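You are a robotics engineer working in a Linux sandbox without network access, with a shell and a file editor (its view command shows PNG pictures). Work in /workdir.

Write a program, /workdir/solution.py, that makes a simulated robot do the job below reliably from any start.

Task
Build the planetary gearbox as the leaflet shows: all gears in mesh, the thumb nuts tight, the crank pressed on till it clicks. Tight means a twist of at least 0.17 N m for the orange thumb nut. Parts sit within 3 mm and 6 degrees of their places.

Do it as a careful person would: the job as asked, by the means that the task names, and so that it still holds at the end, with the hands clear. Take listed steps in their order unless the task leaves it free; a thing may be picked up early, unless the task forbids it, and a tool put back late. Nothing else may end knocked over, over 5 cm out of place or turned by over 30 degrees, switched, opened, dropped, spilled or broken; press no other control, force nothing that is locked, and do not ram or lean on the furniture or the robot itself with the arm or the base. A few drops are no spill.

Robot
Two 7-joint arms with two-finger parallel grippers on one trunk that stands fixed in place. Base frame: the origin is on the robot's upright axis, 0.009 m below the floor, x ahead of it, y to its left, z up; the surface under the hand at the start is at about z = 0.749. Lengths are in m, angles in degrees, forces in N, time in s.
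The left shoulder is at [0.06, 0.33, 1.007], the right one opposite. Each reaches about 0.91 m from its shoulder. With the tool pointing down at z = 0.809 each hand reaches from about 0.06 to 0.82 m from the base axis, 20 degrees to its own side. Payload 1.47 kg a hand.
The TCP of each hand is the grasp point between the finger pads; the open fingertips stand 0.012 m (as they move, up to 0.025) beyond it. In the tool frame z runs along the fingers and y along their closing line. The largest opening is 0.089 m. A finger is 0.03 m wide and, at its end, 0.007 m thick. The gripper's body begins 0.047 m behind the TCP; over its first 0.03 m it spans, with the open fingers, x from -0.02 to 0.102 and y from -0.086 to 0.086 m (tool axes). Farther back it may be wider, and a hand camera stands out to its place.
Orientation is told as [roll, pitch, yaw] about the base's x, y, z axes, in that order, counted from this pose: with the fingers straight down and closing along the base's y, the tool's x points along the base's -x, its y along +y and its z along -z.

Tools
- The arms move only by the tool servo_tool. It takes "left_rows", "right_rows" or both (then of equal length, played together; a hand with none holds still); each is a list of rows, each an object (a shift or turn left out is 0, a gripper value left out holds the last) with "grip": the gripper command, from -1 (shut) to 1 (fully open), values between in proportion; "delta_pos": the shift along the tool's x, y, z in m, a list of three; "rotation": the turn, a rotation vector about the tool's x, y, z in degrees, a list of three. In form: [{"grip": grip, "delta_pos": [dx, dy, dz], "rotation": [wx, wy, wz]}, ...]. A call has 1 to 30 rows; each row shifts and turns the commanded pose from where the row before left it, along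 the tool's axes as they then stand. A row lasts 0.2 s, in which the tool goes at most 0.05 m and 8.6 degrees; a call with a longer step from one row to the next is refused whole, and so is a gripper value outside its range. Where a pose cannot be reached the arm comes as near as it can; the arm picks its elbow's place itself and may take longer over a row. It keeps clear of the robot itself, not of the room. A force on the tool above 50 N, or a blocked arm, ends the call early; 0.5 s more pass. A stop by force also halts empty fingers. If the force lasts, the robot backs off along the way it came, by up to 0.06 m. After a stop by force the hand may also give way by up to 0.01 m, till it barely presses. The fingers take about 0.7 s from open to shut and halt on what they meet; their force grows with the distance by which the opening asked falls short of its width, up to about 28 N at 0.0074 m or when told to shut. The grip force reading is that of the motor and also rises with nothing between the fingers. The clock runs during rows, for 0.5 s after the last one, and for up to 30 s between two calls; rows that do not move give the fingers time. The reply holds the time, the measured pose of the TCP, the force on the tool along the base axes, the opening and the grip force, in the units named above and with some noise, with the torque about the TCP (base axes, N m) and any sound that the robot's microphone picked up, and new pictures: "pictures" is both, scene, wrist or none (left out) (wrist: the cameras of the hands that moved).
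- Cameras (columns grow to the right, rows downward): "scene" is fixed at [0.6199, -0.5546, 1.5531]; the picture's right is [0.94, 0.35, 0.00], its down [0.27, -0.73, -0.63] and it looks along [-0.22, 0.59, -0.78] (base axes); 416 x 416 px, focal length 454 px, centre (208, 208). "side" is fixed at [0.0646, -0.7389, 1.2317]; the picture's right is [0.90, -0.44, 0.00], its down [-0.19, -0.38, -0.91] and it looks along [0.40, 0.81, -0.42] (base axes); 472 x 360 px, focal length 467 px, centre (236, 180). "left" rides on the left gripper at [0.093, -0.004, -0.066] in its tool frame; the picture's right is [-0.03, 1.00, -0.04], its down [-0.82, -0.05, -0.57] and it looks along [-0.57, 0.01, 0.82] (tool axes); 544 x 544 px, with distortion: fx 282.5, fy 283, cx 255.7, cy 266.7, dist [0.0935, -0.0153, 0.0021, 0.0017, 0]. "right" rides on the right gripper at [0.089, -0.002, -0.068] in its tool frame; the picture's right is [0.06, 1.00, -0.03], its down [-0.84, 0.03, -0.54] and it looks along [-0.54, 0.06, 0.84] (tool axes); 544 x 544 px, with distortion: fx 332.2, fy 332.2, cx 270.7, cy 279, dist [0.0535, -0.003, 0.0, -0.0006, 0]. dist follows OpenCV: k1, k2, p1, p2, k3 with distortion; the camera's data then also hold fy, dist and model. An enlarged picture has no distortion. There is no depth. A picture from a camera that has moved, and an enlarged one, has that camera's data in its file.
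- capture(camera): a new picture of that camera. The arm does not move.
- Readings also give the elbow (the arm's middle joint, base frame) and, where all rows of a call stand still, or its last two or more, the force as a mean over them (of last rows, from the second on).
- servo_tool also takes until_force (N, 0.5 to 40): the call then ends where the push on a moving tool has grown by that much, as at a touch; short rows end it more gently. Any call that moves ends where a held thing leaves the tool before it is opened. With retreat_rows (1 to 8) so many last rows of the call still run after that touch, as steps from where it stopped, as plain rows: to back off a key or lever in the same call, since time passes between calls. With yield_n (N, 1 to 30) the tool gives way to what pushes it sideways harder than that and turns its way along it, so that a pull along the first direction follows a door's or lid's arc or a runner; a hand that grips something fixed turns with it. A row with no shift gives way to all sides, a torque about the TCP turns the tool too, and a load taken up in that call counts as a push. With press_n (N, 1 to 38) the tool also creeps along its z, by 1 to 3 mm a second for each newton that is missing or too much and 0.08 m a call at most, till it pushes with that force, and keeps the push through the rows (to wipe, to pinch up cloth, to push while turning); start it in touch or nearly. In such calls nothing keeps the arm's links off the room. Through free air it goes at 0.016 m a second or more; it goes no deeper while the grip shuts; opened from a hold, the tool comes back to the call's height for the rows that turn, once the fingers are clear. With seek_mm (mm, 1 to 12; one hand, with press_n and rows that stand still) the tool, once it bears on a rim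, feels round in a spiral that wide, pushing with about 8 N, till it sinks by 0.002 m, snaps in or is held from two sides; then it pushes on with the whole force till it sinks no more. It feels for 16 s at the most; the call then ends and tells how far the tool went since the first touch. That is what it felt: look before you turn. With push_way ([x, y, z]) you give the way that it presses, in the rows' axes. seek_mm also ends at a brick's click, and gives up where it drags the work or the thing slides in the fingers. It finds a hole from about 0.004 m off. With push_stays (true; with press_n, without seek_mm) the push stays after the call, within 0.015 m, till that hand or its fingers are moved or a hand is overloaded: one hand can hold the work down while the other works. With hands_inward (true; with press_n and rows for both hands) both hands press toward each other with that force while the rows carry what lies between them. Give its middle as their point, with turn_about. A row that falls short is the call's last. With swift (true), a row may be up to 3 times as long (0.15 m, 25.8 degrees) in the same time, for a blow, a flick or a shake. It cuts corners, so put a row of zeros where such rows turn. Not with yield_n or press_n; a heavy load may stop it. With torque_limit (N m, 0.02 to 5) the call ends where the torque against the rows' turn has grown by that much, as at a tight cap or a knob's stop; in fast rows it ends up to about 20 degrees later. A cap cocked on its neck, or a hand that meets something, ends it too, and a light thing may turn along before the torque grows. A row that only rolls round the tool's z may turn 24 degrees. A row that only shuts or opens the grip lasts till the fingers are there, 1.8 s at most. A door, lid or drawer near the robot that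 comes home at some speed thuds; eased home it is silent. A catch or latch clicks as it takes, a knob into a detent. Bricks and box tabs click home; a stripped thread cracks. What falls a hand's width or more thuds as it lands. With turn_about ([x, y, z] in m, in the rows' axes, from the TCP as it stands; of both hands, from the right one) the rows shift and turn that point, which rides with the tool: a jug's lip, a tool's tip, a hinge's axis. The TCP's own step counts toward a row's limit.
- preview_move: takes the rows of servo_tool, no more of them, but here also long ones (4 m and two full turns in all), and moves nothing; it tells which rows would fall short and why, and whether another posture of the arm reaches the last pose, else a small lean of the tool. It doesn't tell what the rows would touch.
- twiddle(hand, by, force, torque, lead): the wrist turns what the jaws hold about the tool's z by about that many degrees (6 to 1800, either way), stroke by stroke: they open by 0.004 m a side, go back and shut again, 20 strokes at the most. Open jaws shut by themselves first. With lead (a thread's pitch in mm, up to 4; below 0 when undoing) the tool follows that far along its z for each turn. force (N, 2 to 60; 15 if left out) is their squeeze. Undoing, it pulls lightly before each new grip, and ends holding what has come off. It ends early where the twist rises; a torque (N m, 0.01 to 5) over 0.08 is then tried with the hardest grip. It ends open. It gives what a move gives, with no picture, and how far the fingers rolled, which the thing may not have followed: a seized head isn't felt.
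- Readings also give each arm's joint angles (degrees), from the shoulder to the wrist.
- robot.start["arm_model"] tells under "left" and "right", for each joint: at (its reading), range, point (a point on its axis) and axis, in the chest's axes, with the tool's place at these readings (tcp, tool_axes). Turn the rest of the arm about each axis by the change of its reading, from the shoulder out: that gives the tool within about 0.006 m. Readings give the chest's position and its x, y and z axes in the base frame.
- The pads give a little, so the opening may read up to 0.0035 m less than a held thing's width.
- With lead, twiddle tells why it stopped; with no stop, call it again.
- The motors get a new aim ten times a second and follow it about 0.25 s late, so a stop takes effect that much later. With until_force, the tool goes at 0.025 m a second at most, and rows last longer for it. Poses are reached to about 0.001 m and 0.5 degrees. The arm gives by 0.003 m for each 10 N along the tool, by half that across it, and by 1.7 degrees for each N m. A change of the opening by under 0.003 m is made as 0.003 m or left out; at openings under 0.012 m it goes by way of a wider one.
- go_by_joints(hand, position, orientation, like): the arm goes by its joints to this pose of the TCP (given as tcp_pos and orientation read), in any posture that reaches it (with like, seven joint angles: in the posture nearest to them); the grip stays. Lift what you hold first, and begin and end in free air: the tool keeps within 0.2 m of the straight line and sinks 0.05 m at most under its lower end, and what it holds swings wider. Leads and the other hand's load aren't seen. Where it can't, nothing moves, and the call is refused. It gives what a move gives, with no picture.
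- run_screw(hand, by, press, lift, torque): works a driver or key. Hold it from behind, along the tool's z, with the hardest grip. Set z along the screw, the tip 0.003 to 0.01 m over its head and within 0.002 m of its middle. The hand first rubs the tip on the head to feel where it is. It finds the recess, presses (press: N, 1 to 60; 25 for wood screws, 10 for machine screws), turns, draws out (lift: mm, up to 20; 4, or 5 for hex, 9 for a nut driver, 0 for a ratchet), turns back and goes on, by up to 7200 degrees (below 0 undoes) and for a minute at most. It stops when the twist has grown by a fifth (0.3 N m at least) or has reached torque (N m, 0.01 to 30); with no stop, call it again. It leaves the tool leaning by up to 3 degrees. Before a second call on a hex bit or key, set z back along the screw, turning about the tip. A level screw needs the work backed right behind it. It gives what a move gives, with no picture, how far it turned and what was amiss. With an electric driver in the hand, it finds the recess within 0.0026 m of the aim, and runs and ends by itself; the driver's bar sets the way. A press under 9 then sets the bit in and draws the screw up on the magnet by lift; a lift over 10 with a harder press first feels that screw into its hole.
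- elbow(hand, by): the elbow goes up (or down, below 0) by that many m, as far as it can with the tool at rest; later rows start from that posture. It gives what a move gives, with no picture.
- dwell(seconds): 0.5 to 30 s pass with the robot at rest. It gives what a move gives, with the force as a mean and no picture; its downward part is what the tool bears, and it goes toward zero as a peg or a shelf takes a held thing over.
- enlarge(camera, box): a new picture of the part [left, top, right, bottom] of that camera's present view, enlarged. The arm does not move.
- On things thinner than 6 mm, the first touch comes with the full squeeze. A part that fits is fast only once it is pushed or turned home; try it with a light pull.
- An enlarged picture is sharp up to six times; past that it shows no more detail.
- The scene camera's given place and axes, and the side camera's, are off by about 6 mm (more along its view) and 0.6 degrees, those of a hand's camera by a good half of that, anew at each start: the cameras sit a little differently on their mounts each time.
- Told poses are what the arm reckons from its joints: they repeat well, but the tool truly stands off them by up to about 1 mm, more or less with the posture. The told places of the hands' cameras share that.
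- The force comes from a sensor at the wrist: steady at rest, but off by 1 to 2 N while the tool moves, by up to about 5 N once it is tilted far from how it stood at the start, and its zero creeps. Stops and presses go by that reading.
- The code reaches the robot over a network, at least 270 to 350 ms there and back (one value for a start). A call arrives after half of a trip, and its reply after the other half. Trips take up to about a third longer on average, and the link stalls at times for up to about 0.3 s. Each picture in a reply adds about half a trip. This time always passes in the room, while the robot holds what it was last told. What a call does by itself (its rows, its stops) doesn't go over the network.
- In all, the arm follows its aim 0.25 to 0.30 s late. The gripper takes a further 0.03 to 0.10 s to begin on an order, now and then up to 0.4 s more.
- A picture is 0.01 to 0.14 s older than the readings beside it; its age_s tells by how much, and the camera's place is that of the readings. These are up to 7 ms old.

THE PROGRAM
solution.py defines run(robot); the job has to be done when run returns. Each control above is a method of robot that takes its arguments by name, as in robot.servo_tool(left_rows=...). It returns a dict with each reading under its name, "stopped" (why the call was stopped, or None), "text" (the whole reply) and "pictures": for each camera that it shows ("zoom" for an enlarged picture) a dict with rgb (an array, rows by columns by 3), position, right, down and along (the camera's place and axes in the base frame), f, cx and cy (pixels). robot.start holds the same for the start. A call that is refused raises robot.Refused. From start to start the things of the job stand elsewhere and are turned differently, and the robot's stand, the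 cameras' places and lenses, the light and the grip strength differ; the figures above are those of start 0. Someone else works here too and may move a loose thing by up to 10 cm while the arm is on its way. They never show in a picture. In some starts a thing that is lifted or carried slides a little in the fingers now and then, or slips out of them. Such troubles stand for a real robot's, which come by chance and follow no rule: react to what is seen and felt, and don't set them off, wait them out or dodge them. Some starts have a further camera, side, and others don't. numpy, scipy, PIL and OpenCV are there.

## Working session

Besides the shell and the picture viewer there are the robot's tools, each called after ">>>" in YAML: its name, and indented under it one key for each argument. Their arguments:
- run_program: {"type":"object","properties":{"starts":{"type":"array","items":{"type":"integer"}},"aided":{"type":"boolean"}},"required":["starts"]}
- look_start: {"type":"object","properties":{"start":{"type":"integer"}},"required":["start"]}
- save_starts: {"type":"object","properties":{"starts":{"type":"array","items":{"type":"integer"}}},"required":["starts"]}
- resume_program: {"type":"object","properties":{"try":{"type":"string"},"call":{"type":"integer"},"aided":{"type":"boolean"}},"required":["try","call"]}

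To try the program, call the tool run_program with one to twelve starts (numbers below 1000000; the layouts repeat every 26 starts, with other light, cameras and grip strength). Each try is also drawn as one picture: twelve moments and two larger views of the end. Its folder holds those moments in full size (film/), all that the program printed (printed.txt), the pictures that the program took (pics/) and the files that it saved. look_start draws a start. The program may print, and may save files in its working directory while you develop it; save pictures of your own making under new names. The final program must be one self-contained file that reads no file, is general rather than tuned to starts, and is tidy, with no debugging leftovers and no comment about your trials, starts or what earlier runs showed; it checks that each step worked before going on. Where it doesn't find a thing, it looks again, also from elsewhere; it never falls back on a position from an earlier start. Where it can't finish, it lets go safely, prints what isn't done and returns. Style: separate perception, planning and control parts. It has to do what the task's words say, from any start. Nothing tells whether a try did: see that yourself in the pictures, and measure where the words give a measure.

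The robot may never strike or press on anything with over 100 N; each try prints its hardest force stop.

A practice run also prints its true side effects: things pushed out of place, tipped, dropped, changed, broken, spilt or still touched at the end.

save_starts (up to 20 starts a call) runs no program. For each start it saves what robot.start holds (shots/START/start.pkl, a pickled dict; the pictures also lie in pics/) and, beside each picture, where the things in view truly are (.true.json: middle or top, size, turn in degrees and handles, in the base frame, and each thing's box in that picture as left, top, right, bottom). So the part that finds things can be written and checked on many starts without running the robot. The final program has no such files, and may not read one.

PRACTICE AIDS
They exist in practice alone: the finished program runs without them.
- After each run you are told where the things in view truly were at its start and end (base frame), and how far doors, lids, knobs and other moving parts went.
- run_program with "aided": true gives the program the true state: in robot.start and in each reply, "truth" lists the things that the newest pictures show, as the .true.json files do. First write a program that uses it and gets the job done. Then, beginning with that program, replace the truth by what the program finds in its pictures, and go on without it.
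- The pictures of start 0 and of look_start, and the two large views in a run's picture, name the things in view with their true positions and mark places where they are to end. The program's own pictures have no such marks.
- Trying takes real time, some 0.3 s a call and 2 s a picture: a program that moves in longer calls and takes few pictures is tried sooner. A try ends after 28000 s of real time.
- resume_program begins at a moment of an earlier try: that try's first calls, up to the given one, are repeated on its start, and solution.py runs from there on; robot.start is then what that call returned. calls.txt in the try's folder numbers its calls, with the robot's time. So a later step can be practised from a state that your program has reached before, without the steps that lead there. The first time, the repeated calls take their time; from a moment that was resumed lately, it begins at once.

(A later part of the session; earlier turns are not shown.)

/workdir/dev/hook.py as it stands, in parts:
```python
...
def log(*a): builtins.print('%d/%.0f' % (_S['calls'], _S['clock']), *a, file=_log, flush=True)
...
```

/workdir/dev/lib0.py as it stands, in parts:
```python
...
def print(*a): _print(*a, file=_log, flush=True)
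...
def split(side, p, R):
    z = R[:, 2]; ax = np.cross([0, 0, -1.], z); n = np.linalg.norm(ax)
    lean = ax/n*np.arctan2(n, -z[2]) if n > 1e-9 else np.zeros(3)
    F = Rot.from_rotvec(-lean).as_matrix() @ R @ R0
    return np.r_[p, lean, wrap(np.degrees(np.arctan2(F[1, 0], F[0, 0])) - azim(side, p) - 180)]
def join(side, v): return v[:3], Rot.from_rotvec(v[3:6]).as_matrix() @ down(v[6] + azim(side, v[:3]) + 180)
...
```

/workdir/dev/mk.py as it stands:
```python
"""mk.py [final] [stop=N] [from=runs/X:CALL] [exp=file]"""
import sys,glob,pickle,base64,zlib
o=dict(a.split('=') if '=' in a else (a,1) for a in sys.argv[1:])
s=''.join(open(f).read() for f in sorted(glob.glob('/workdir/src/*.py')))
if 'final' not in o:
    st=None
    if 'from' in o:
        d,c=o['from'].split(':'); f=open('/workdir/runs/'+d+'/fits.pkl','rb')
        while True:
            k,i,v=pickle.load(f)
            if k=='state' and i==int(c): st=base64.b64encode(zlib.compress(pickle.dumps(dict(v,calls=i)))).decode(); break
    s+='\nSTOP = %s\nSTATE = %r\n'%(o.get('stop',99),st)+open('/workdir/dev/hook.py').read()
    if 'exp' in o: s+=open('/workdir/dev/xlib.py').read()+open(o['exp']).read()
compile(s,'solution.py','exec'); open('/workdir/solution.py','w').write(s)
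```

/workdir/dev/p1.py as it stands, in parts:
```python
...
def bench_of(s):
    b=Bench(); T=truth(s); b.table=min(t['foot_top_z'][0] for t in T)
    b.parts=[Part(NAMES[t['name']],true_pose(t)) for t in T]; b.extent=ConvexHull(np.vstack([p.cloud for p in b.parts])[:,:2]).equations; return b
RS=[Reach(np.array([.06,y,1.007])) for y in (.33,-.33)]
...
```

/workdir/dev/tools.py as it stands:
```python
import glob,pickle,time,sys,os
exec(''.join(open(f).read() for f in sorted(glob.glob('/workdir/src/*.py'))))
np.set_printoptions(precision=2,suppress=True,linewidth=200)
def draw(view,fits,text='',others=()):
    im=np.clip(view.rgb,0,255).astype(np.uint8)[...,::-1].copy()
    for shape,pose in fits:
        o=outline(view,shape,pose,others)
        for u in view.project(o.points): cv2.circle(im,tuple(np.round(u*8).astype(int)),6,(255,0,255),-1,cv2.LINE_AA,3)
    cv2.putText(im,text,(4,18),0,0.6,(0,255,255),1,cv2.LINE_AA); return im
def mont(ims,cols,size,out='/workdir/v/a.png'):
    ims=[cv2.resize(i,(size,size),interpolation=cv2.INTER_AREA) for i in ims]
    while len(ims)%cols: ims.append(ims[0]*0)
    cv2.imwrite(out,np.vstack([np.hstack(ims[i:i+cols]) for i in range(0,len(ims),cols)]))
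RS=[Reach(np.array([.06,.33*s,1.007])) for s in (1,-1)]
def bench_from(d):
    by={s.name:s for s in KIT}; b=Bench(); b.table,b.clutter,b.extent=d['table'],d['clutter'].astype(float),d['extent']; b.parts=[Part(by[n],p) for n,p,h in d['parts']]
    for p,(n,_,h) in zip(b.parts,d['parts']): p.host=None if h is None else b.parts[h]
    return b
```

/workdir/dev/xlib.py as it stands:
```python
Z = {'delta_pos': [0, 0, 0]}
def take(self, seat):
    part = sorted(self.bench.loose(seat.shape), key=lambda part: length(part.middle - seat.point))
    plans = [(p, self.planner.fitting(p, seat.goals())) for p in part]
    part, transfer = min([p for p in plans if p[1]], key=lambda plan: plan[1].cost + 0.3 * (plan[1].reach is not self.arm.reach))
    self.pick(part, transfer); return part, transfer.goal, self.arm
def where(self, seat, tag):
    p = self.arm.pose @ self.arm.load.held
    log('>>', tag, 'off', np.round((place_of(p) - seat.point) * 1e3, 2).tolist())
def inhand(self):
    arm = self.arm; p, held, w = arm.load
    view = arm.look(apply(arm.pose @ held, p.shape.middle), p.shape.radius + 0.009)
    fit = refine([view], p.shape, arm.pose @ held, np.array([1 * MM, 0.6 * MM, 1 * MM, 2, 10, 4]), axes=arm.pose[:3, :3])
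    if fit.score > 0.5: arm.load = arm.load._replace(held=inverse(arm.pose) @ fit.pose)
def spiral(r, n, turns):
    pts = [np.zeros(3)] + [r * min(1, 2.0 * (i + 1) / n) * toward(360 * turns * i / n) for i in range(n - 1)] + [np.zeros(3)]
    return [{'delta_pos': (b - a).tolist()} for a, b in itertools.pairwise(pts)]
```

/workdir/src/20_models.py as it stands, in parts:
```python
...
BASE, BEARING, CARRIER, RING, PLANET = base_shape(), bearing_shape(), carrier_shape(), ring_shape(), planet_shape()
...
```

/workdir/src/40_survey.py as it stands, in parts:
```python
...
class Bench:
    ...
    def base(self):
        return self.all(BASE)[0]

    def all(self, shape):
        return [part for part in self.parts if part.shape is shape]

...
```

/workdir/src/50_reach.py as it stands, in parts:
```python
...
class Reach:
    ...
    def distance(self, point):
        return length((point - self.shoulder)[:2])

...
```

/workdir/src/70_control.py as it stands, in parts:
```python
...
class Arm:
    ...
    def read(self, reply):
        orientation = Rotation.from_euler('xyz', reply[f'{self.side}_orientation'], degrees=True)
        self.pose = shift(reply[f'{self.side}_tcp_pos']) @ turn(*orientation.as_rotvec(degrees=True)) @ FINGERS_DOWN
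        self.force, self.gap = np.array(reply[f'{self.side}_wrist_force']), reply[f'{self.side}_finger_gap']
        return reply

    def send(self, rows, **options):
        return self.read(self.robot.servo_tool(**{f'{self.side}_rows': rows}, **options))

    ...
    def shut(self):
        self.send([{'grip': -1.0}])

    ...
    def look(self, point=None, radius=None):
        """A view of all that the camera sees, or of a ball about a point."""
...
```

```bash
cd /workdir && W=200 dev/L 022 456 9999 | grep -v "dwell\|CHECKPOINT" | head -120
```

```text
457 PICK bearing(261.4 213.5 -0.0 y12.2 t0.0) T(R c5.1 open36 goal(428.0 37.5 65.0 y19.3 t0.0))
458 r 6 [246.1 161.7 100.5] [0.1 0. -108.] F [-0.1 -0.2 0.3] T0.04 gap25.0
459 r 1 [246.4 161.3 100.9] [0.1 0. -108.] F [0.3 -0.1 0.3] T0.04 gap35.8
460 fit [460] bearing (261.3 212.9 0.0 y7.5 t0.0) d [-0.1 -0.6 0.] dy0.0 s0.91
461 r 3 [262.1 213. 47.2] [0. -0.1 -108.] F [0.2 -0.1 0.2] T0.03 gap35.8
462 r 5 uf4 [261.5 212.7 26.1] [0. 0. -108.] F [0.2 -0.1 0.4] T0.04 gap35.8
463 r 1 [261.6 212.7 26.2] [0.1 0. -108.] F [0.3 0. 0.5] T0.04 gap21.8
463 FIND_SEAT seat:bearing[428. 37.5 65.] (428.0 37.4 91.2 y79.3 t0.0)
464 r 9 [434.4 57.3 156.1] [0. 0.2 -100.6] F [0.2 0.3 0.3] T0.03 gap21.8
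465 fit [465] gearbox base (429.1 38.0 -0.7 y11.8 t0.0) d [-0. 0.3 -0.] dy-0.4 s0.72
466 fit [466] sun gear (429.6 38.0 23.7 y18.9 t0.3) d [1.7 0.2 0.] dy-0.0 s0.88
466 CHECK_LOAD
467 fit [467] bearing (434.6 57.1 129.8 y21.0 t0.2) d [-0.2 -0.2 -0.] dy0.0 s0.98
468 r 1 [430.4 38.4 123.8] [0.4 -0.1 -102.4] F [0.8 -0.1 0.3] T0.04 gap21.8
469 r 3 uf5 [430.3 37.8 111.5] [0. 0.2 -102.5] F [0.3 0.2 0.5] T0.04 gap21.8
470 r 19 uf2.5 [430.2 38.4 104.1] [0. 0.2 -102.4] F [0. -0.2 1.] T0.03 gap21.8 @9: TOUCH
470 >> touch off [0.46, 0.41, 12.89]
471 r 12 uf2.5 [430.3 38.4 104.2] [0. 0.3 -102.4] F [0.2 -0.2 0.7] T0.03 gap21.8 @3: TOUCH
471 >> touch off [0.57, 0.46, 12.99]
471 LET_GO
472 r 1 [430.3 38.4 104.1] [0. 0.2 -102.4] F [0.4 -0.1 0.6] T0.03 gap28.8
473 r 1 [430.8 38.6 114.4] [0. 0.3 -102.4] F [0.4 0. 0.4] T0.04 gap28.8
474 r 1 [431. 38.4 114.2] [0. 0.3 -102.4] F [0.3 -0.1 0.4] T0.04 gap14.7
476 r 10 uf2 [430.9 38.2 109.8] [0. 0.3 -102.4] F [0.2 -0.3 0.8] T0.03 gap14.7 @5: TOUCH
477 r 1 [431.1 38.4 109.7] [0.1 0.5 -102.4] F [-0.5 -1.2 7.2] T0.04 gap14.7
478 r 1 [430.9 38.3 107.8] [0.1 0.6 -102.4] F [-1.3 -0.7 11.3] T0.04 gap14.7
479 r 1 [431. 38.3 107.5] [0.2 0.6 -102.4] F [-1.9 -1.2 17.5] T0.04 gap15.4
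480 r 1 [430.8 37.9 104.2] [0.4 0.8 -102.4] F [-1.5 -1. 19.7] T0.05 gap16.3
481 r 1 [430.7 37.9 101.1] [0.4 0.9 -102.5] F [-0.4 -0.9 19.4] T0.03 gap9.9
482 r 1 [430.9 38. 98.2] [0.7 0.7 -102.6] F [-1.5 -1.6 20.6] T0.04 gap11.2
483 r 1 [430.9 38. 94.4] [0.8 0.7 -102.7] F [-0.9 -1.5 20.6] T0.04 gap10.9
484 r 1 [431. 38.1 92.2] [0.7 0.8 -102.7] F [-1.5 -2.5 24.5] T0.05 gap10.9
485 r 1 [431.3 38. 92.1] [0.3 0.9 -102.3] F [-2.5 -2.8 31.4] T-0.02 gap11.2
486 r 1 [430.8 38.1 91.8] [0.3 1. -102.3] F [-3. -3.3 38.1] T0.02 gap11.5
487 r 1 [431.7 38.5 93.7] [-0.1 -0.1 -102.2] F [0.5 -0.1 0.5] T0.03 gap14.7 @1: the held thing left the tool
487 >> pressed to 1.449290608477205
488 r 1 [430.2 38.5 114.4] [0. -0.1 -102.6] F [0.5 -0.3 0.4] T0.02 gap14.7
488 CHECK_SEATED bearing(429.6 38.0 59.6 y19.3 t0.3) seat:bearing[429.6 38. 65.]
490 r 3 [419.2 -17.8 161.3] [0.1 0.1 -102.6] F [0.7 -0.2 0.5] T0.04 gap14.7
491 fit [489, 491] bearing (429.2 38.0 60.1 y23.9 t0.7) d [0.3 -0.1 0.4] dy-0.0 s1.00
492 PICK thumb nut(297.7 -116.9 -0.5 y18.9 t0.0) T(L c0.8 open38 goal(498.6 52.5 65.2 y11.8 t0.0))
492 PARK right
493 r 20 [300.3 -499. 370.7] [0.1 -0.1 -149.9] F [0.4 -0.1 0.6] T0.03 gap14.7
494 l 22 [341.1 -81.5 103.8] [0.5 0. 33.7] F [0.1 -0.1 -0.5] T-0.02 gap22.1
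495 l 1 [340.9 -81.1 103.9] [0.3 0. 33.7] F [-0.1 -0.1 -0.4] T-0.02 gap38.1
496 fit [496] thumb nut (296.9 -116.7 -0.2 y19.2 t0.0) d [-0.9 0.1 0.3] dy0.3 s1.00
497 l 3 [295.5 -115.4 52.4] [0.1 -0.1 34.] F [0. -0.3 -0.7] T-0.01 gap38.1
498 l 5 uf4 [296. -115.9 29.2] [0. 0. 34.] F [0.1 0. -0.3] T-0.01 gap38.1
499 l 1 [295.9 -115.9 29.2] [-0.1 0. 34.] F [0. 0. -0.2] T-0.01 gap24.0
499 FIND_SEAT seat:thumb nut[498.6 52.5 65.2] (498.2 52.3 94.7 y-153.2 t0.0)
500 l 8 [412.1 35.6 157.3] [0.1 -0.1 26.6] F [0. -0.5 -0.3] T-0.02 gap24.0
501 fit [501] gearbox base (429.0 38.1 -0.7 y12.5 t0.0) d [-0. 0.2 -0.] dy0.7 s0.57
502 fit [502] gearbox base (429.5 37.2 -0.7 y12.5 t0.0) d [0.4 -0.9 0.] dy0.0 s0.00
502 CHECK_LOAD
503 fit [503] thumb nut (413.4 36.5 128.0 y12.1 t0.6) d [0.6 0.6 0.5] dy0.4 s0.95
504 l 3 [497.6 52.9 125.5] [0.3 0.6 27.] F [-0.1 -0.3 -0.6] T-0.02 gap24.0
505 l 4 uf5 [497.3 52.9 108.8] [0.2 0.5 27.1] F [0.1 -0.4 -0.2] T-0.01 gap24.0
506 l 14 uf2.5 [498.2 53.2 99.9] [0.3 0.4 27.2] F [2.4 0.6 0.1] T0.01 gap24.0 @10: TOUCH
506 >> touch off [0.47, 0.54, 5.76]
507 l 6 uf2.5 [498.2 53.2 99.9] [0.3 0.4 27.1] F [2.8 0.5 0.4] T-0.02 gap24.0 @4: TOUCH
507 >> touch off [0.47, 0.54, 5.76]
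509 twidd l 0 {'by': 360, 'force': 20, 'torque': 0.24, 'lead': 1} [499.6 53.5 99.2] [0.9 0.6 27.2] F [0.1 0. -0.3] T-0.01 gap36.5 fingers rolled: 360.0 strokes: 3
510 fit [510] thumb nut (498.6 54.0 64.6 y-1.3 t0.1) d [0.2 0.6 -0.6] dy-1.3 s0.13
510 fit [510] thumb nut (498.3 53.5 65.9 y12.6 t0.6) d [-0.1 -0. 0.7] dy-2.4 s0.16
510 fit [510] thumb nut (498.6 53.9 66.6 y8.4 t0.2) d [0.3 0.4 -0.6] dy8.4 s0.21
510 fit [510] thumb nut (498.5 53.8 66.7 y9.3 t0.2) d [0.2 0.3 -0.5] dy-5.7 s0.23
510 fit [510] thumb nut (498.6 54.0 70.4 y6.1 t0.5) d [0.3 0.5 1.2] dy6.1 s0.61
510 fit [510] thumb nut (499.2 54.3 70.3 y12.0 t0.3) d [0.9 0.8 1.1] dy-3.0 s0.96
510 fit [510] thumb nut (498.5 53.7 70.9 y7.0 t0.3) d [0.2 0.2 -0.3] dy7.0 s0.69
510 fit [510] thumb nut (499.2 54.3 70.3 y12.0 t0.3) d [0.8 0.8 -0.9] dy-3.0 s0.99
510 fit [510] thumb nut (498.6 53.9 71.1 y7.5 t0.7) d [0.2 0.4 -2.1] dy7.5 s0.63
510 fit [510] thumb nut (499.2 54.2 70.3 y12.0 t0.2) d [0.8 0.8 -2.9] dy-3.0 s0.98
510 >> nut (499.2 54.3 70.3 y12.0 t0.3) 0.9858757062146892 None ['stopped', 'text', 'clock', 'chest position', 'chest axes', 'fingers rolled', 'strokes', 'pictures']
511 twidd l 0 {'by': 720, 'force': 20, 'torque': 0.24, 'lead': 1} [500.7 55.2 97.5] [0.8 0.8 26.7] F [0.1 -0.2 -0.4] T-0.01 gap37.1 fingers rolled: 720.0 strokes: 5
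512 fit [512] thumb nut (498.1 53.5 66.0 y-5.4 t0.8) d [-0.2 -0. 0.8] dy-5.4 s0.15
512 fit [512] thumb nut (498.2 53.8 65.5 y18.0 t0.6) d [-0.2 0.3 0.3] dy3.0 s0.17
512 fit [512] thumb nut (498.3 53.6 66.8 y5.5 t0.3) d [-0.1 0.1 -0.4] dy5.5 s0.10
512 fit [512] thumb nut (498.5 54.1 66.3 y14.7 t0.3) d [0.1 0.6 -0.9] dy-0.3 s0.17
512 fit [512] thumb nut (499.3 54.6 69.3 y4.5 t0.9) d [1. 1.1 0.1] dy4.5 s0.63
512 fit [512] thumb nut (500.4 55.3 68.4 y10.9 t0.2) d [2. 1.8 -0.8] dy-4.1 s0.94
512 fit [512] thumb nut (499.4 54.6 69.5 y5.6 t0.3) d [1. 1.1 -1.7] dy5.6 s0.69
512 fit [512] thumb nut (500.4 55.3 68.4 y10.7 t0.2) d [2. 1.8 -2.8] dy-4.3 s0.99
512 fit [512] thumb nut (499.4 54.8 69.4 y7.2 t0.6) d [1. 1.3 -3.8] dy7.2 s0.70
512 fit [512] thumb nut (500.3 55.2 68.5 y10.6 t0.4) d [2. 1.8 -4.7] dy-4.4 s0.96
512 >> nut (500.4 55.3 68.4 y10.7 t0.2) 0.9858757062146892 None ['stopped', 'text', 'clock', 'chest position', 'chest axes', 'fingers rolled', 'strokes', 'pictures']
513 twidd l 0 {'by': 720, 'force': 20, 'torque': 0.24, 'lead': 1} [500.9 56. 96.4] [0.9 0.4 27.] F [0. 0. -0.5] T-0.01 gap37.1 fingers rolled: 720.0 strokes: 5
514 fit [514] thumb nut (498.2 53.8 64.7 y-0.6 t0.3) d [-0.1 0.3 -0.5] dy-0.6 s0.13
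514 fit [514] thumb nut (498.5 53.3 65.3 y13.5 t0.3) d [0.2 -0.2 0.1] dy-1.5 s0.13
514 fit [514] thumb nut (498.3 55.0 68.4 y1.5 t2.0) d [-0. 1.5 1.2] dy1.5 s0.50
514 fit [514] thumb nut (498.0 54.8 68.6 y22.2 t1.7) d [-0.4 1.3 1.4] dy7.2 s0.43
514 fit [514] thumb nut (498.9 55.6 68.1 y6.1 t1.1) d [0.6 2.1 -1.1] dy6.1 s0.68
514 fit [514] thumb nut (499.6 56.3 67.3 y12.0 t0.5) d [1.3 2.8 -1.9] dy-3.0 s0.93
514 fit [514] thumb nut (498.5 55.3 68.7 y4.2 t0.9) d [0.2 1.8 -2.5] dy4.2 s0.52
514 fit [514] thumb nut (499.6 56.2 67.3 y11.0 t0.9) d [1.2 2.7 -3.9] dy-4.0 s0.96
514 fit [514] thumb nut (498.6 53.9 70.9 y-3.7 t1.2) d [0.2 0.4 -2.3] dy-3.7 s0.17
514 fit [514] thumb nut (498.2 54.5 69.9 y13.3 t1.5) d [-0.2 1. -3.3] dy-1.7 s0.30
514 >> nut (499.6 56.2 67.3 y11.0 t0.9) 0.9572649572649573 None ['stopped', 'text', 'clock', 'chest position', 'chest axes', 'fingers rolled', 'strokes', 'pictures']
515 twidd l 0 {'by': 720, 'force': 20, 'torque': 0.24, 'lead': 1} [501. 56.6 95.5] [1.6 0. 58.6] F [0.1 -0.2 -0.3] T-0.02 gap36.5 fingers rolled: 378.0 strokes: 4 stopped: the twist at the wrist rose 
516 fit [516] thumb nut (498.2 53.7 65.2 y2.4 t0.2) d [-0.1 0.2 -0.] dy2.4 s0.07
516 fit [516] thumb nut (498.2 54.2 65.0 y11.1 t0.6) d [-0.2 0.7 -0.2] dy-3.9 s0.18
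516 fit [516] thumb nut (498.8 54.3 67.5 y-0.5 t1.9) d [0.4 0.8 0.3] dy-0.5 s0.51
516 fit [516] thumb nut (499.3 55.7 66.7 y11.8 t1.0) d [1. 2.2 -0.5] dy-3.2 s0.75
516 fit [516] thumb nut (498.6 53.9 68.5 y1.7 t0.4) d [0.3 0.4 -0.7] dy1.7 s0.52
516 fit [516] thumb nut (499.9 56.5 65.9 y12.0 t1.0) d [1.5 3. -3.3] dy-3.0 s0.90
516 fit [516] thumb nut (498.8 54.7 67.7 y6.4 t1.5) d [0.5 1.2 -3.5] dy6.4 s0.53
516 fit [516] thumb nut (499.9 56.5 65.9 y12.1 t1.1) d [1.5 3. -5.3] dy-2.9 s0.90
516 fit [516] thumb nut (498.5 53.8 70.2 y4.5 t0.3) d [0.1 0.3 -3.] dy4.5 s0.18
516 fit [516] thumb nut (498.4 53.8 70.4 y22.2 t0.1) d [0.1 0.3 -2.8] dy7.2 s0.12
516 >> nut (499.9 56.5 65.9 y12.1 t1.1) 0.901685393258427 the twist at the wrist rose to the torque asked for ['stopped', 'text', 'clock', 'chest position', 'chest axes', 'fingers rolled', 'strokes', 
517 twidd l 0 {'by': 720, 'force': 20, 'torque': 0.24, 'lead': 1} [499.2 57.7 95.6] [0.6 -1.4 127.3] F [0.3 -0.1 -0.4] T-0.02 gap36.8 fingers rolled: 110.0 strokes: 4 stopped: the twist at the wrist r
518 fit [518] thumb nut (498.6 53.6 65.8 y11.3 t0.1) d [0.3 0.1 0.6] dy11.3 s0.08
518 fit [518] thumb nut (498.6 53.7 65.7 y14.5 t0.0) d [0.2 0.2 0.5] dy-0.5 s0.07
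518 fit [518] thumb nut (498.6 53.8 68.1 y-7.1 t0.6) d [0.2 0.3 0.9] dy-7.1 s0.10
518 fit [518] thumb nut (498.7 54.1 67.9 y5.3 t0.9) d [0.3 0.6 0.7] dy-9.7 s0.10
518 fit [518] thumb nut (499.3 54.5 69.6 y-7.1 t1.5) d [1. 1. 0.4] dy-7.1 s0.29
518 fit [518] thumb nut (499.4 54.4 69.3 y13.0 t0.9) d [1. 0.9 0.1] dy-2.0 s0.23
518 fit [518] thumb nut (499.3 54.2 70.7 y-3.2 t0.9) d [0.9 0.7 -0.5] dy-3.2 s0.19
518 fit [518] thumb nut (499.5 54.4 70.5 y18.3 t0.9) d [1.1 0.9 -0.7] dy3.3 s0.29
518 fit [518] thumb nut (498.1 53.4 72.4 y1.8 t0.5) d [-0.3 -0.1 -0.8] dy1.8 s0.12
518 fit [518] thumb nut (498.6 53.5 72.7 y17.8 t1.0) d [0.3 -0. -0.5] dy2.8 s0.14
```

```bash
cd /workdir && W=190 dev/L 024 496 9999 | grep -v "dwell\|CHECKPOINT" | head -120;  W=190 dev/L 025 0 9999 | grep -v "dwell\|CHECKPOINT" | head -30
```

```text
496 PICK crank(571.8 -121.0 9.9 y112.4 t89.8) T(R c1.0 open70 goal(522.9 -202.1 10.0 y112.4 t89.8))
497 r 8 [547.2 -112.6 101.] [0.2 -0.1 -157.5] F [0.2 0.5 0.3] T0.04 gap14.7
498 r 1 [546.9 -113. 101.1] [0.2 0. -157.5] F [0.4 0.1 0.1] T0.03 gap70.1
499 fit [499] crank (570.9 -121.0 10.7 y112.3 t89.4) d [-0.9 -0. 0.9] dy-0.1 s0.99
500 r 2 [558.4 -106.2 59.7] [1.7 -0.8 -157.6] F [0. -0.1 0.2] T0.03 gap70.1
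501 r 8 uf4 [558.6 -107. 23.6] [1.6 -0.7 -157.6] F [0.6 0.2 0.4] T0.03 gap70.1
502 r 1 [558.6 -107.1 24.] [1.6 -0.7 -157.6] F [0.5 0.1 0.5] T0.03 gap55.0
502 SET_DOWN (522.9 -202.1 10.0 y112.4 t89.8)
503 r 6 [510.6 -186.5 54.9] [0. 0. -157.6] F [0.4 -0.2 0.3] T0.02 gap55.0
503 CHECK_LOAD
504 fit [504] crank (522.8 -200.6 40.8 y112.3 t90.0) d [-0.1 0.2 -0.1] dy-0.0 s0.94
505 r 13 uf3 [510.9 -186.9 24.3] [0.1 0.4 -157.6] F [0.4 0. 0.9] T0.03 gap55.0 @13: TOUCH
505 LET_GO
506 r 1 [511.3 -188. 24.1] [0.1 0.4 -157.6] F [0.3 0. 0.5] T0.03 gap62.1
506 >> plan 21.604532957077026
506 PICK crank(523.5 -200.7 10.6 y112.3 t89.6) T(R c2.4 open70 goal(539.1 -198.9 3.7 y105.0 t22.6))
507 r 3 [499.5 -192.8 101.3] [0.1 0.2 -157.6] F [0.4 -0.2 0.2] T0.03 gap62.1
508 r 1 [499.8 -192.6 102.] [0.1 0.1 -157.6] F [0.4 -0.1 0.2] T0.04 gap68.8
509 fit [509] crank (523.6 -201.1 10.7 y112.4 t89.4) d [0.1 -0.4 0.1] dy0.0 s0.99
510 r 3 [533.4 -177.6 59.5] [1.5 -10.9 -158.2] F [0.3 -0.4 0.1] T0.03 gap68.8
511 r 7 uf4 [533.7 -177.9 25.3] [1.5 -10.8 -158.2] F [0.5 0. 0.3] T0.03 gap68.8
512 r 1 [533.7 -177.9 25.5] [1.5 -10.8 -158.1] F [0.4 -0.2 0.4] T0.03 gap55.0
513 SET_DOWN (539.1 -198.9 3.7 y105.0 t22.6)
514 r 13 [526.9 -184.2 55.7] [0.2 56.9 -162.4] F [-0.4 0.2 0.9] T0.00 gap55.0
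514 CHECK_LOAD
515 fit [515] crank (539.4 -198.4 32.9 y105.0 t22.4) d [0.2 0.2 0.1] dy-0.0 s0.75
516 r 13 uf3 [527.4 -183.3 26.] [-0.7 57. -163.2] F [-0.7 0.6 3.3] T0.00 gap55.0
516 LET_GO
517 r 1 [526.8 -184. 24.5] [-0.7 57. -163.1] F [-0.7 0.3 0.6] T-0.03 gap62.4
519 r 1 [526.7 -184. 24.6] [-0.7 57. -163.1] F [-0.6 0.4 0.6] T-0.03 gap74.2
520 r 1 [502.5 -191.3 41.] [-0.7 56.9 -163.1] F [-0.4 0.3 0.3] T-0.01 gap74.2
521 r 5 [450.8 -209.4 61.7] [-0.1 40.2 -162.6] F [-0.4 0.2 0.9] T0.00 gap74.2
522 fit [522] crank (538.3 -197.8 0.1 y107.7 t0.0) d [-1.5 -0.1 0.1] dy2.8 s0.71
522 PICK crank(538.3 -197.8 0.1 y107.7 t0.0) T(R c0.6 open34 goal(429.6 38.0 70.0 y108.9 t0.0))
523 r 15 [520.9 -148.6 106.1] [0.2 -0.1 107.7] F [0. -0.3 0.1] T0.03 gap74.2
524 r 1 [521.1 -148.1 106.4] [0.2 0.1 107.8] F [0.2 -0.1 0.4] T0.03 gap34.6
525 fit [525] crank (538.6 -197.6 0.3 y107.8 t0.0) d [0.4 0.1 0.3] dy0.0 s0.79
526 r 2 [538.8 -198.1 70.1] [0. 0. 107.7] F [0.5 -0.2 0.1] T0.03 gap34.6
527 r 9 uf4 [538.6 -197.6 27.9] [0. 0. 107.7] F [0.4 -0.1 0.4] T0.04 gap34.6
528 r 1 [538.5 -197.8 28.] [0. 0. 107.7] F [0.3 0. 0.5] T0.04 gap19.8
528 FIND_SEAT seat:crank[429.6 38. 70.] (429.7 37.9 97.7 y-71.1 t0.0)
529 r 9 [434. 18.7 157.1] [0.2 0.1 108.7] F [0.7 -0.1 0.2] T0.04 gap19.8
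530 fit [530] gearbox base (429.1 38.5 -0.6 y11.7 t0.0) d [0. 0.5 0.1] dy-0.1 s0.80
531 fit [531] sun gear (429.7 38.4 23.8 y18.8 t0.3) d [0. -0.1 0.] dy0.0 s0.99
531 CHECK_LOAD
532 fit [532] crank (434.0 19.7 128.6 y108.9 t0.4) d [0.1 0.1 -0.] dy0.1 s0.80
533 r 1 [429.9 38. 124.8] [-0.5 -0.2 108.8] F [-0.2 0.4 0.2] T0.04 gap19.8
534 r 3 uf5 [429.7 37.7 114.] [-0.4 -0.2 108.8] F [0.4 -0.1 0.2] T0.04 gap19.8
535 r 17 uf2.5 [429.5 38.3 98.6] [-0.4 -0.2 108.8] F [0.2 -0.1 0.9] T0.04 gap19.8 @16: TOUCH
535 >> touch off [0.08, 0.29, 0.94]
536 r 5 uf2.5 [429.4 38.2 98.6] [-0.4 -0.2 108.8] F [0.2 -0.1 1.1] T0.04 gap19.8 @4: TOUCH
536 >> touch off [-0.02, 0.19, 0.94]
536 LET_GO
537 r 1 [429.5 38.2 98.6] [-0.4 -0.2 108.8] F [0.3 0.1 0.6] T0.04 gap27.2
538 r 1 [429.9 39.1 113.9] [-0.4 -0.2 108.8] F [0.3 -0.3 0.3] T0.04 gap27.2
539 r 1 [430. 39. 113.7] [-0.4 -0.2 108.8] F [0.3 -0.3 0.2] T0.03 gap0.0
541 r 10 uf2 [430.1 39.2 108.7] [-0.4 -0.2 108.8] F [0.1 0. 0.9] T0.03 gap0.0 @6: TOUCH
542 r 1 [429.9 38.5 108.3] [-0.7 -0.4 108.8] F [0.8 1.2 6.5] T0.03 gap0.0
543 r 1 [430.4 39.6 110.4] [-0.4 -0.2 108.8] F [0.3 -0.1 0.5] T0.03 gap0.0
543 >> pressed to 1.4687158613626572
544 r 1 [429.2 38.4 134.] [-0.4 -0.2 108.9] F [0.2 0.1 0.5] T0.04 gap0.0
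544 CHECK_SEATED crank(429.7 38.4 69.5 y108.9 t0.1) seat:crank[429.7 38.4 70.]
546 r 2 [410.6 89. 177.2] [0. -0.3 108.8] F [0.2 0. 0.5] T0.04 gap0.0
547 fit [545, 547] crank (429.5 37.8 71.1 y108.4 t0.3) d [0. -1. 1.7] dy-0.5 s0.86
547 END wall 138
494 r 1 [430.1 38.9 108.3] [-0.6 -0.3 108.8] F [-0.3 0.6 7.1] T0.03 gap0.0
495 r 1 [430.1 38.7 108.] [-0.9 -0.4 108.8] F [0.5 0.4 13.5] T0.04 gap0.0
496 r 1 [429.9 39.1 107.] [-0.9 -0.4 108.7] F [-0.9 -0.1 17.6] T0.04 gap0.0 heard: snap
497 r 1 [430. 39. 106.9] [-1.1 -0.5 108.8] F [-1.9 0.1 24.3] T0.03 gap0.0
498 r 1 [430.1 39. 106.8] [-1.3 -0.6 108.8] F [-3.3 -0.5 31.2] T0.03 gap0.0
499 r 1 [430. 39. 106.7] [-1.7 -0.6 108.8] F [-2.9 -0.5 37.3] T0.04 gap0.0
500 r 1 [429.9 39. 106.7] [-1.8 -0.6 108.8] F [-2.3 -0.4 40.1] T0.04 gap0.0
501 r 1 [430.1 38.6 108.2] [-0.4 -0.2 108.8] F [0.5 0.2 0.8] T0.04 gap0.0
501 >> pressed to 106.72144264930606
502 r 1 [429.8 38.9 128.7] [-0.4 -0.2 108.8] F [0.2 0.1 0.5] T0.04 gap0.0
502 CHECK_SEATED crank(429.5 37.8 68.0 y108.4 t0.0) seat:thumb nut[498.6 52.5 65.2]
504 r 2 [410.6 87.9 175.9] [0. -0.3 108.7] F [0.4 0. 0.4] T0.03 gap0.0
505 fit [503, 505] crank (429.5 37.9 70.1 y108.6 t0.8) d [0.4 -0.9 2.1] dy0.2 s0.86
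505 END wall 219
```

```bash
cd /workdir && cat > dev/far.py <<'E'
exec(open('/workdir/dev/p1.py').read().split("if __name__")[0])
for l in range(26):
    out=[]
    for s in range(l,100,26):
        b=bench_of(s)
        if not b.all(BASE): out.append('%d: no base'%s); continue
        B=b.base.middle
        far=max(b.parts,key=lambda p:min(r.distance(p.middle) for r in RS))
        out.append('%2d B(%.2f %5.2f) d%.2f/%.2f far %.2f %s n%d'%(s,*B[:2],*sorted(r.distance(B) for r in RS),min(r.distance(far.middle) for r in RS),far.shape.name[:3],len(b.parts)))
    print(' | '.join(out))
E
python3 dev/far.py
```

```text
 0 B(0.43  0.04) d0.47/0.52 far 0.59 spa n16 | 26 B(0.43  0.04) d0.47/0.52 far 0.59 spa n16 | 52 B(0.43  0.04) d0.47/0.52 far 0.59 spa n16 | 78 B(0.43  0.04) d0.47/0.52 far 0.59 spa n16
 1 B(0.60 -0.12) d0.58/0.71 far 0.75 bea n16 | 27 B(0.60 -0.12) d0.58/0.71 far 0.75 bea n16 | 53 B(0.60 -0.12) d0.58/0.71 far 0.75 bea n16 | 79 B(0.60 -0.12) d0.58/0.71 far 0.75 bea n16
 2 B(0.57  0.06) d0.58/0.64 far 0.76 spa n16 | 28 B(0.57  0.06) d0.58/0.64 far 0.76 spa n16 | 54 B(0.57  0.06) d0.58/0.64 far 0.76 spa n16 | 80 B(0.57  0.06) d0.58/0.64 far 0.76 spa n16
 3 B(0.47 -0.03) d0.51/0.55 far 0.68 pla n16 | 29 B(0.47 -0.03) d0.51/0.55 far 0.68 pla n16 | 55 B(0.47 -0.03) d0.51/0.55 far 0.68 pla n16 | 81 B(0.47 -0.03) d0.51/0.55 far 0.68 pla n16
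 4 B(0.42 -0.07) d0.45/0.54 far 0.63 spa n16 | 30 B(0.42 -0.07) d0.45/0.54 far 0.63 spa n16 | 56 B(0.42 -0.07) d0.45/0.54 far 0.63 spa n16 | 82 B(0.42 -0.07) d0.45/0.54 far 0.63 spa n16
 5 B(0.57  0.20) d0.53/0.74 far 0.72 sun n16 | 31 B(0.57  0.20) d0.53/0.74 far 0.72 sun n16 | 57 B(0.57  0.20) d0.53/0.74 far 0.72 sun n16 | 83 B(0.57  0.20) d0.53/0.74 far 0.72 sun n16
 6 B(0.66  0.03) d0.67/0.70 far 0.73 spa n16 | 32 B(0.57  0.16) d0.54/0.71 far 0.70 spa n16 | 58 B(0.70  0.09) d0.68/0.76 far 0.79 spa n16 | 84 B(0.70  0.09) d0.68/0.76 far 0.79 spa n16
 7 B(0.58  0.07) d0.58/0.65 far 0.81 pla n16 | 33 B(0.78  0.03) d0.78/0.80 far 1.01 pla n16 | 59 B(0.58  0.07) d0.58/0.65 far 0.81 pla n16 | 85 B(0.58  0.07) d0.58/0.65 far 0.81 pla n16
 8 B(0.60 -0.06) d0.60/0.67 far 0.60 gea n16 | 34 B(0.60 -0.06) d0.60/0.67 far 0.60 gea n16 | 60 B(0.60 -0.06) d0.60/0.67 far 0.60 gea n16 | 86 B(0.60 -0.06) d0.60/0.67 far 0.60 gea n16
 9 B(0.56 -0.02) d0.59/0.61 far 0.80 sun n16 | 35 B(0.52 -0.08) d0.52/0.61 far 0.75 sun n16 | 61 B(0.56 -0.02) d0.59/0.61 far 0.80 sun n16 | 87 B(0.56 -0.02) d0.59/0.61 far 0.80 sun n16
10 B(0.68  0.14) d0.64/0.77 far 0.82 bea n16 | 36 B(0.68  0.14) d0.64/0.77 far 0.82 bea n16 | 62 B(0.68  0.14) d0.64/0.77 far 0.82 bea n16 | 88 B(0.68  0.14) d0.64/0.77 far 0.82 bea n16
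11 B(0.51 -0.18) d0.48/0.68 far 0.76 spa n16 | 37 B(0.51 -0.18) d0.48/0.68 far 0.76 spa n16 | 63 B(0.51 -0.18) d0.48/0.68 far 0.76 spa n16 | 89 B(0.51 -0.18) d0.48/0.68 far 0.76 spa n16
12 B(0.61 -0.00) d0.64/0.65 far 0.81 pla n16 | 38 B(0.58  0.06) d0.58/0.65 far 0.77 pla n16 | 64 B(0.61 -0.00) d0.64/0.65 far 0.81 pla n16 | 90 B(0.61 -0.00) d0.64/0.65 far 0.81 pla n16
13 B(0.56  0.03) d0.59/0.62 far 0.84 pla n16 | 39 B(0.56  0.03) d0.59/0.62 far 0.84 pla n16 | 65 B(0.56  0.03) d0.59/0.62 far 0.84 pla n16 | 91 B(0.53 -0.03) d0.56/0.59 far 0.80 pla n16
14 B(0.55 -0.03) d0.57/0.60 far 0.66 pla n16 | 40 B(0.55 -0.03) d0.57/0.60 far 0.66 pla n16 | 66 B(0.55 -0.03) d0.57/0.60 far 0.66 pla n16 | 92 B(0.55 -0.03) d0.57/0.60 far 0.66 pla n16
15 B(0.49 -0.02) d0.53/0.56 far 0.69 pla n16 | 41 B(0.49 -0.02) d0.53/0.56 far 0.69 pla n16 | 67 B(0.49 -0.02) d0.53/0.56 far 0.69 pla n16 | 93 B(0.49 -0.02) d0.53/0.56 far 0.69 pla n16
16 B(0.76  0.14) d0.72/0.84 far 0.98 pla n16 | 42 B(0.76  0.14) d0.72/0.84 far 0.98 pla n16 | 68 B(0.76  0.14) d0.72/0.84 far 0.98 pla n16 | 94 B(0.76  0.14) d0.72/0.84 far 0.98 pla n16
17 B(0.47  0.07) d0.48/0.58 far 0.65 sun n16 | 43 B(0.47  0.07) d0.48/0.58 far 0.65 sun n16 | 69 B(0.47  0.07) d0.48/0.58 far 0.65 sun n16 | 95 B(0.47  0.07) d0.48/0.58 far 0.65 sun n16
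18 B(0.43  0.05) d0.46/0.53 far 0.66 sun n16 | 44 B(0.43  0.05) d0.46/0.53 far 0.66 sun n16 | 70 B(0.43  0.05) d0.46/0.53 far 0.66 sun n16 | 96 B(0.43  0.05) d0.46/0.53 far 0.66 sun n16
19 B(0.50  0.02) d0.54/0.56 far 0.65 pla n16 | 45 B(0.50  0.02) d0.54/0.56 far 0.65 pla n16 | 71 B(0.50  0.02) d0.54/0.56 far 0.66 pla n16 | 97 B(0.50  0.02) d0.54/0.56 far 0.66 pla n16
20 B(0.57  0.04) d0.59/0.63 far 0.83 pla n16 | 46 B(0.57  0.04) d0.59/0.63 far 0.83 pla n16 | 72 B(0.57  0.04) d0.59/0.63 far 0.83 pla n16 | 98 B(0.57  0.04) d0.59/0.63 far 0.83 pla n16
21 B(0.64  0.20) d0.60/0.79 far 0.75 pla n16 | 47 B(0.55  0.21) d0.50/0.72 far 0.65 pla n16 | 73 B(0.55  0.21) d0.50/0.72 far 0.65 pla n16 | 99 B(0.55  0.21) d0.50/0.72 far 0.65 pla n16
22 B(0.55  0.06) d0.56/0.63 far 0.68 sun n16 | 48 B(0.55  0.06) d0.56/0.63 far 0.68 sun n16 | 74 B(0.50  0.11) d0.49/0.62 far 0.64 sun n16
23 B(0.55  0.15) d0.52/0.68 far 0.76 sun n16 | 49 B(0.55  0.15) d0.52/0.68 far 0.76 sun n16 | 75 B(0.55  0.15) d0.52/0.68 far 0.76 sun n16
24 B(0.50  0.05) d0.52/0.58 far 0.66 pla n16 | 50 B(0.50  0.05) d0.52/0.58 far 0.66 pla n16 | 76 B(0.50  0.05) d0.52/0.58 far 0.66 pla n16
25 B(0.55 -0.04) d0.57/0.62 far 0.74 sun n16 | 51 B(0.55 -0.04) d0.57/0.62 far 0.74 sun n16 | 77 B(0.55 -0.04) d0.57/0.62 far 0.74 sun n16
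```

```bash
cd /workdir && cat > dev/x3.py <<'E'
def experiment(self, seat):
    T = self.bench.table; arm = self.arm = self.arms[0]; R = arm.robot
    arm.read(R.dwell(seconds=0.5))
    arm.read(R.twiddle(hand='left', by=720, force=20, torque=0.06, lead=1)); arm.aim = arm.pose
    arm.look()
    def tq(r): return np.round(r['left_wrist_torque'], 3).tolist()
    log('>> zero', tq(arm.send([Z] * 3)), tq(arm.send([Z] * 3)))
    arm.shut()
    for i in range(14): log('>> turn', 3 * i + 3, tq(arm.send([{'rotation': [0, 0, 3]}])))
    arm.look()
    for k in range(2):
        arm.send([{'delta_pos': [0, 0, 0.003]}])
        for i in range(7): log('>> turn', 3 * i + 3, tq(arm.send([{'rotation': [0, 0, 3]}])))
        arm.look()
    raise SystemExit
E
python3 dev/mk.py from=022_start0:492 exp=dev/x3.py; grep -n "twid" runs/022_start0/calls.txt
```

```text
509:509 841.1 s twiddle
511:511 892.5 s twiddle
513:513 944.7 s twiddle
515:515 981.7 s twiddle
517:517 1007.0 s twiddle
```

>>> resume_program:
  try: "022_start0"
  call: 513

```text
start 0: the program ran to its end; ended at 1025 s after 40 calls; force stops 0; side effects: pg nut is still touched; picture: runs/026_start0/film.png
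truly, at the start (base frame, m): gearbox base middle [0.431, 0.039, 0.787], turned -78.0 degrees; red bearing middle [0.481, -0.103, 0.753], turned 104.0 degrees; red bearing middle [0.359, -0.085, 0.753], turned 155.0 degrees; red bearing middle [0.281, 0.07, 0.753], turned 145.0 degrees; red bearing middle [0.327, 0.186, 0.753], turned -36.0 degrees; red bearing middle [0.261, 0.213, 0.753], turned 35.0 degrees; planet carrier middle [0.552, 0.223, 0.758], turned -50.0 degrees; ring gear middle [0.371, 0.31, 0.761], turned -157.0 degrees; planet gear middle [0.557, 0.023, 0.762], turned 29.0 degrees; planet gear middle [0.593, 0.384, 0.762], turned -69.0 degrees; planet gear middle [0.446, 0.21, 0.762], turned 35.0 degrees; sun gear middle [0.339, -0.303, 0.777], turned 14.0 degrees; three-armed bridge middle [0.473, -0.217, 0.754], turned -99.0 degrees; white spacer middle [0.518, 0.326, 0.758], turned 168.0 degrees; white spacer middle [0.631, -0.175, 0.758], turned -167.0 degrees; white spacer middle [0.324, -0.042, 0.758], turned 93.0 degrees
truly, at the end (base frame, m): gearbox base middle [0.431, 0.051, 0.787], turned -85.0 degrees; red bearing middle [0.414, 0.018, 0.776], turned -48.0 degrees; red bearing middle [0.431, 0.051, 0.813], turned 33.0 degrees; planet carrier middle [0.427, 0.042, 0.773], turned -119.0 degrees; ring gear middle [0.427, 0.042, 0.775], turned 155.0 degrees; planet gear middle [0.412, 0.081, 0.787], turned 8.0 degrees; planet gear middle [0.409, 0.021, 0.789], turned -69.0 degrees; planet gear middle [0.467, 0.051, 0.787], turned 37.0 degrees; sun gear middle [0.431, 0.051, 0.801], turned 12.0 degrees; three-armed bridge middle [0.449, 0.052, 0.81], turned -86.0 degrees; white spacer middle [0.4, -0.013, 0.796], turned 165.0 degrees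; white spacer middle [0.501, 0.056, 0.796], turned -163.0 degrees; white spacer middle [0.391, 0.11, 0.796], turned 80.0 degrees; orange thumb nut middle [0.32, 0.134, 0.756], turned -4.0 degrees; orange thumb nut middle [0.39, -0.123, 0.756], turned -69.0 degrees; orange thumb nut middle [0.502, 0.056, 0.821], turned 123.0 degrees
```

```bash
cd /workdir && W=250 dev/L 026 0 9999 | paste -sd'\n' | sed -E 's/^[0-9]+ >> turn/  /' | awk '/^  /{printf "%s\n",$0;next}{printf "%s",$0; if($0!~/^[0-9]+ l 1/)printf "\n"}'
```

```text
493 dwell r 0 {'seconds': 0.5} [300.3 -498.9 370.7] [0.1 -0.1 -149.9] F [0.4 -0.3 0.3] T0.04 gap14.7
493 CHECKPOINT 493 seat 15 wall 892
494 dwell r 0 {'seconds': 0.5} [300.3 -498.9 370.7] [0.1 -0.1 -149.9] F [0.4 -0.1 0.4] T0.04 gap14.7
495 twidd l 0 {'by': 720, 'force': 20, 'torque': 0.06, 'lead': 1} [502.1 56.9 96.1] [1.4 -0.4 93.8] F [0. -0.1 -0.4] T-0.01 gap36.5 fingers rolled: 328.0 strokes: 4 stopped: the twist at the wrist rose to the torque asked for
497 l 3 [502.1 56.9 96.1] [1.4 -0.4 93.8] F [-0.1 -0.1 -0.5] T-0.02 gap36.5
498 l 3 [502.1 56.8 96.1] [1.4 -0.4 93.8] F [-0.1 -0.1 -0.5] T-0.01 gap36.5
498 >> zero [-0.01, -0.05, -0.02] [-0.01, -0.04, -0.01]
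499 l 1 [502.2 56.9 96.2] [1.4 -0.4 93.8] F [0. 0.1 -0.3] T0.01 gap24.3500 l 1 [502.1 56.8 96.2] [1.4 -0.4 90.8] F [0.1 0. -0.2] T0.07 gap24.3   3 [-0.04, 0.05, 0.07]
501 l 1 [502.1 56.8 96.2] [1.5 -0.4 87.8] F [0.3 -0.2 -0.5] T0.10 gap24.3   6 [-0.01, 0.07, 0.1]
502 l 1 [502.1 56.9 96.2] [1.4 0. 84.9] F [0.5 -1.1 -0.6] T0.13 gap24.3   9 [0.06, 0.04, 0.13]
503 l 1 [502. 56.9 96.2] [1.4 0. 82.] F [0. -0.5 -0.7] T0.14 gap24.3   12 [0.03, 0.1, 0.14]
504 l 1 [502. 56.9 96.2] [1.4 0. 78.9] F [-0.8 0.1 -0.4] T0.13 gap24.3   15 [0.0, -0.16, 0.13]
505 l 1 [501.9 56.9 96.2] [1.3 0. 76.] F [-0.1 -0.6 -0.6] T0.22 gap24.3   18 [0.02, 0.01, 0.22]
506 l 1 [501.9 56.8 96.2] [1.3 -0.1 73.2] F [0.1 -0.3 -0.7] T0.23 gap24.3   21 [-0.03, 0.05, 0.23]
507 l 1 [501.8 56.9 96.1] [1.3 -0.1 70.2] F [-0.4 -0.1 -0.5] T0.25 gap24.3   24 [-0.01, -0.03, 0.25]
508 l 1 [502. 56.7 96.1] [1.4 0.1 67.] F [-0.3 -0.3 -0.3] T0.27 gap24.0   27 [0.07, -0.03, 0.27]
509 l 1 [502.1 56.5 96.1] [1.4 0.2 64.2] F [0.4 -0.8 -0.6] T0.27 gap24.0   30 [-0.1, -0.03, 0.27]
510 l 1 [502.1 56.5 96.1] [1.3 0.2 61.3] F [0.5 -1.3 -0.3] T0.23 gap24.3   33 [0.08, 0.09, 0.23]
511 l 1 [501.6 57. 96.1] [1.4 0.6 57.9] F [-0.8 -1.4 -0.4] T0.21 gap24.3   36 [-0.06, -0.11, 0.21]
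512 l 1 [502.2 56.9 96.1] [1.4 0.7 55.2] F [0.3 -1.4 -0.4] T0.30 gap24.3   39 [-0.03, 0.02, 0.3]
513 l 1 [502.1 56.5 96.1] [1.3 0.7 52.2] F [1.2 -3.4 -0.5] T0.29 gap24.3   42 [0.01, 0.0, 0.29]
515 l 1 [502.1 56.6 96.1] [1.3 0.7 52.] F [-2.7 2.4 6.5] T0.14 gap24.3516 l 1 [502.1 56.7 96.] [1.1 0.6 49.5] F [-1.1 -0.7 4.6] T0.31 gap24.3   3 [0.05, -0.05, 0.31]
517 l 1 [502.5 56.5 95.9] [0.8 0.6 46.4] F [0. -1.5 3.9] T0.34 gap24.3   6 [-0.16, -0.1, 0.34]
518 l 1 [502.8 56.6 95.8] [0.9 0.8 43.3] F [-0.5 -0.7 4.] T0.30 gap25.0   9 [-0.08, -0.07, 0.3]
519 l 1 [502.9 56.8 95.6] [0.7 1. 40.] F [0.7 -0.3 3.] T0.20 gap25.0   12 [-0.21, -0.1, 0.2]
520 l 1 [503.1 56.9 95.5] [0.6 0.7 37.4] F [1.4 -0.7 2.5] T0.22 gap25.0   15 [-0.1, -0.09, 0.22]
521 l 1 [503.4 56.9 95.4] [0.6 0.9 34.3] F [2.8 -2.3 2.2] T0.22 gap25.0   18 [0.06, 0.0, 0.22]
522 l 1 [503.3 56.6 95.2] [0.8 1.1 31.] F [1.7 -1.7 2.3] T0.14 gap25.0   21 [0.07, -0.02, 0.14]
524 l 1 [503.3 56.7 95.2] [0.6 1.1 30.8] F [0.6 0.2 8.2] T0.06 gap25.0525 l 1 [503.1 56.6 94.9] [0.5 0.9 27.9] F [0.7 0. 8.2] T0.15 gap25.0   3 [0.0, -0.05, 0.15]
526 l 1 [503.2 56.6 94.8] [0.8 1.2 24.9] F [0.1 0.1 8.] T0.13 gap24.3   6 [0.01, -0.04, 0.13]
527 l 1 [503.1 56.6 94.6] [0.6 0.9 22.] F [0.1 0.2 8.2] T0.12 gap24.3   9 [0.03, -0.02, 0.12]
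528 l 1 [503.2 56.6 94.4] [0.4 0.9 19.] F [0.6 -0.4 6.] T0.17 gap24.0   12 [-0.05, -0.03, 0.17]
529 l 1 [503.4 56.5 94.1] [0.5 1.1 16.] F [-0.2 -0.1 6.4] T0.29 gap24.3   15 [-0.13, -0.07, 0.29]
530 l 1 [503.5 56.5 93.9] [0.3 1.1 13.2] F [0.3 -0.4 6.3] T0.30 gap25.0   18 [-0.06, -0.04, 0.3]
531 l 1 [503.5 56.5 93.7] [0.3 1. 10.4] F [0.7 -0.5 6.1] T0.29 gap25.0   21 [-0.08, -0.02, 0.29]
532 END wall 1405
```

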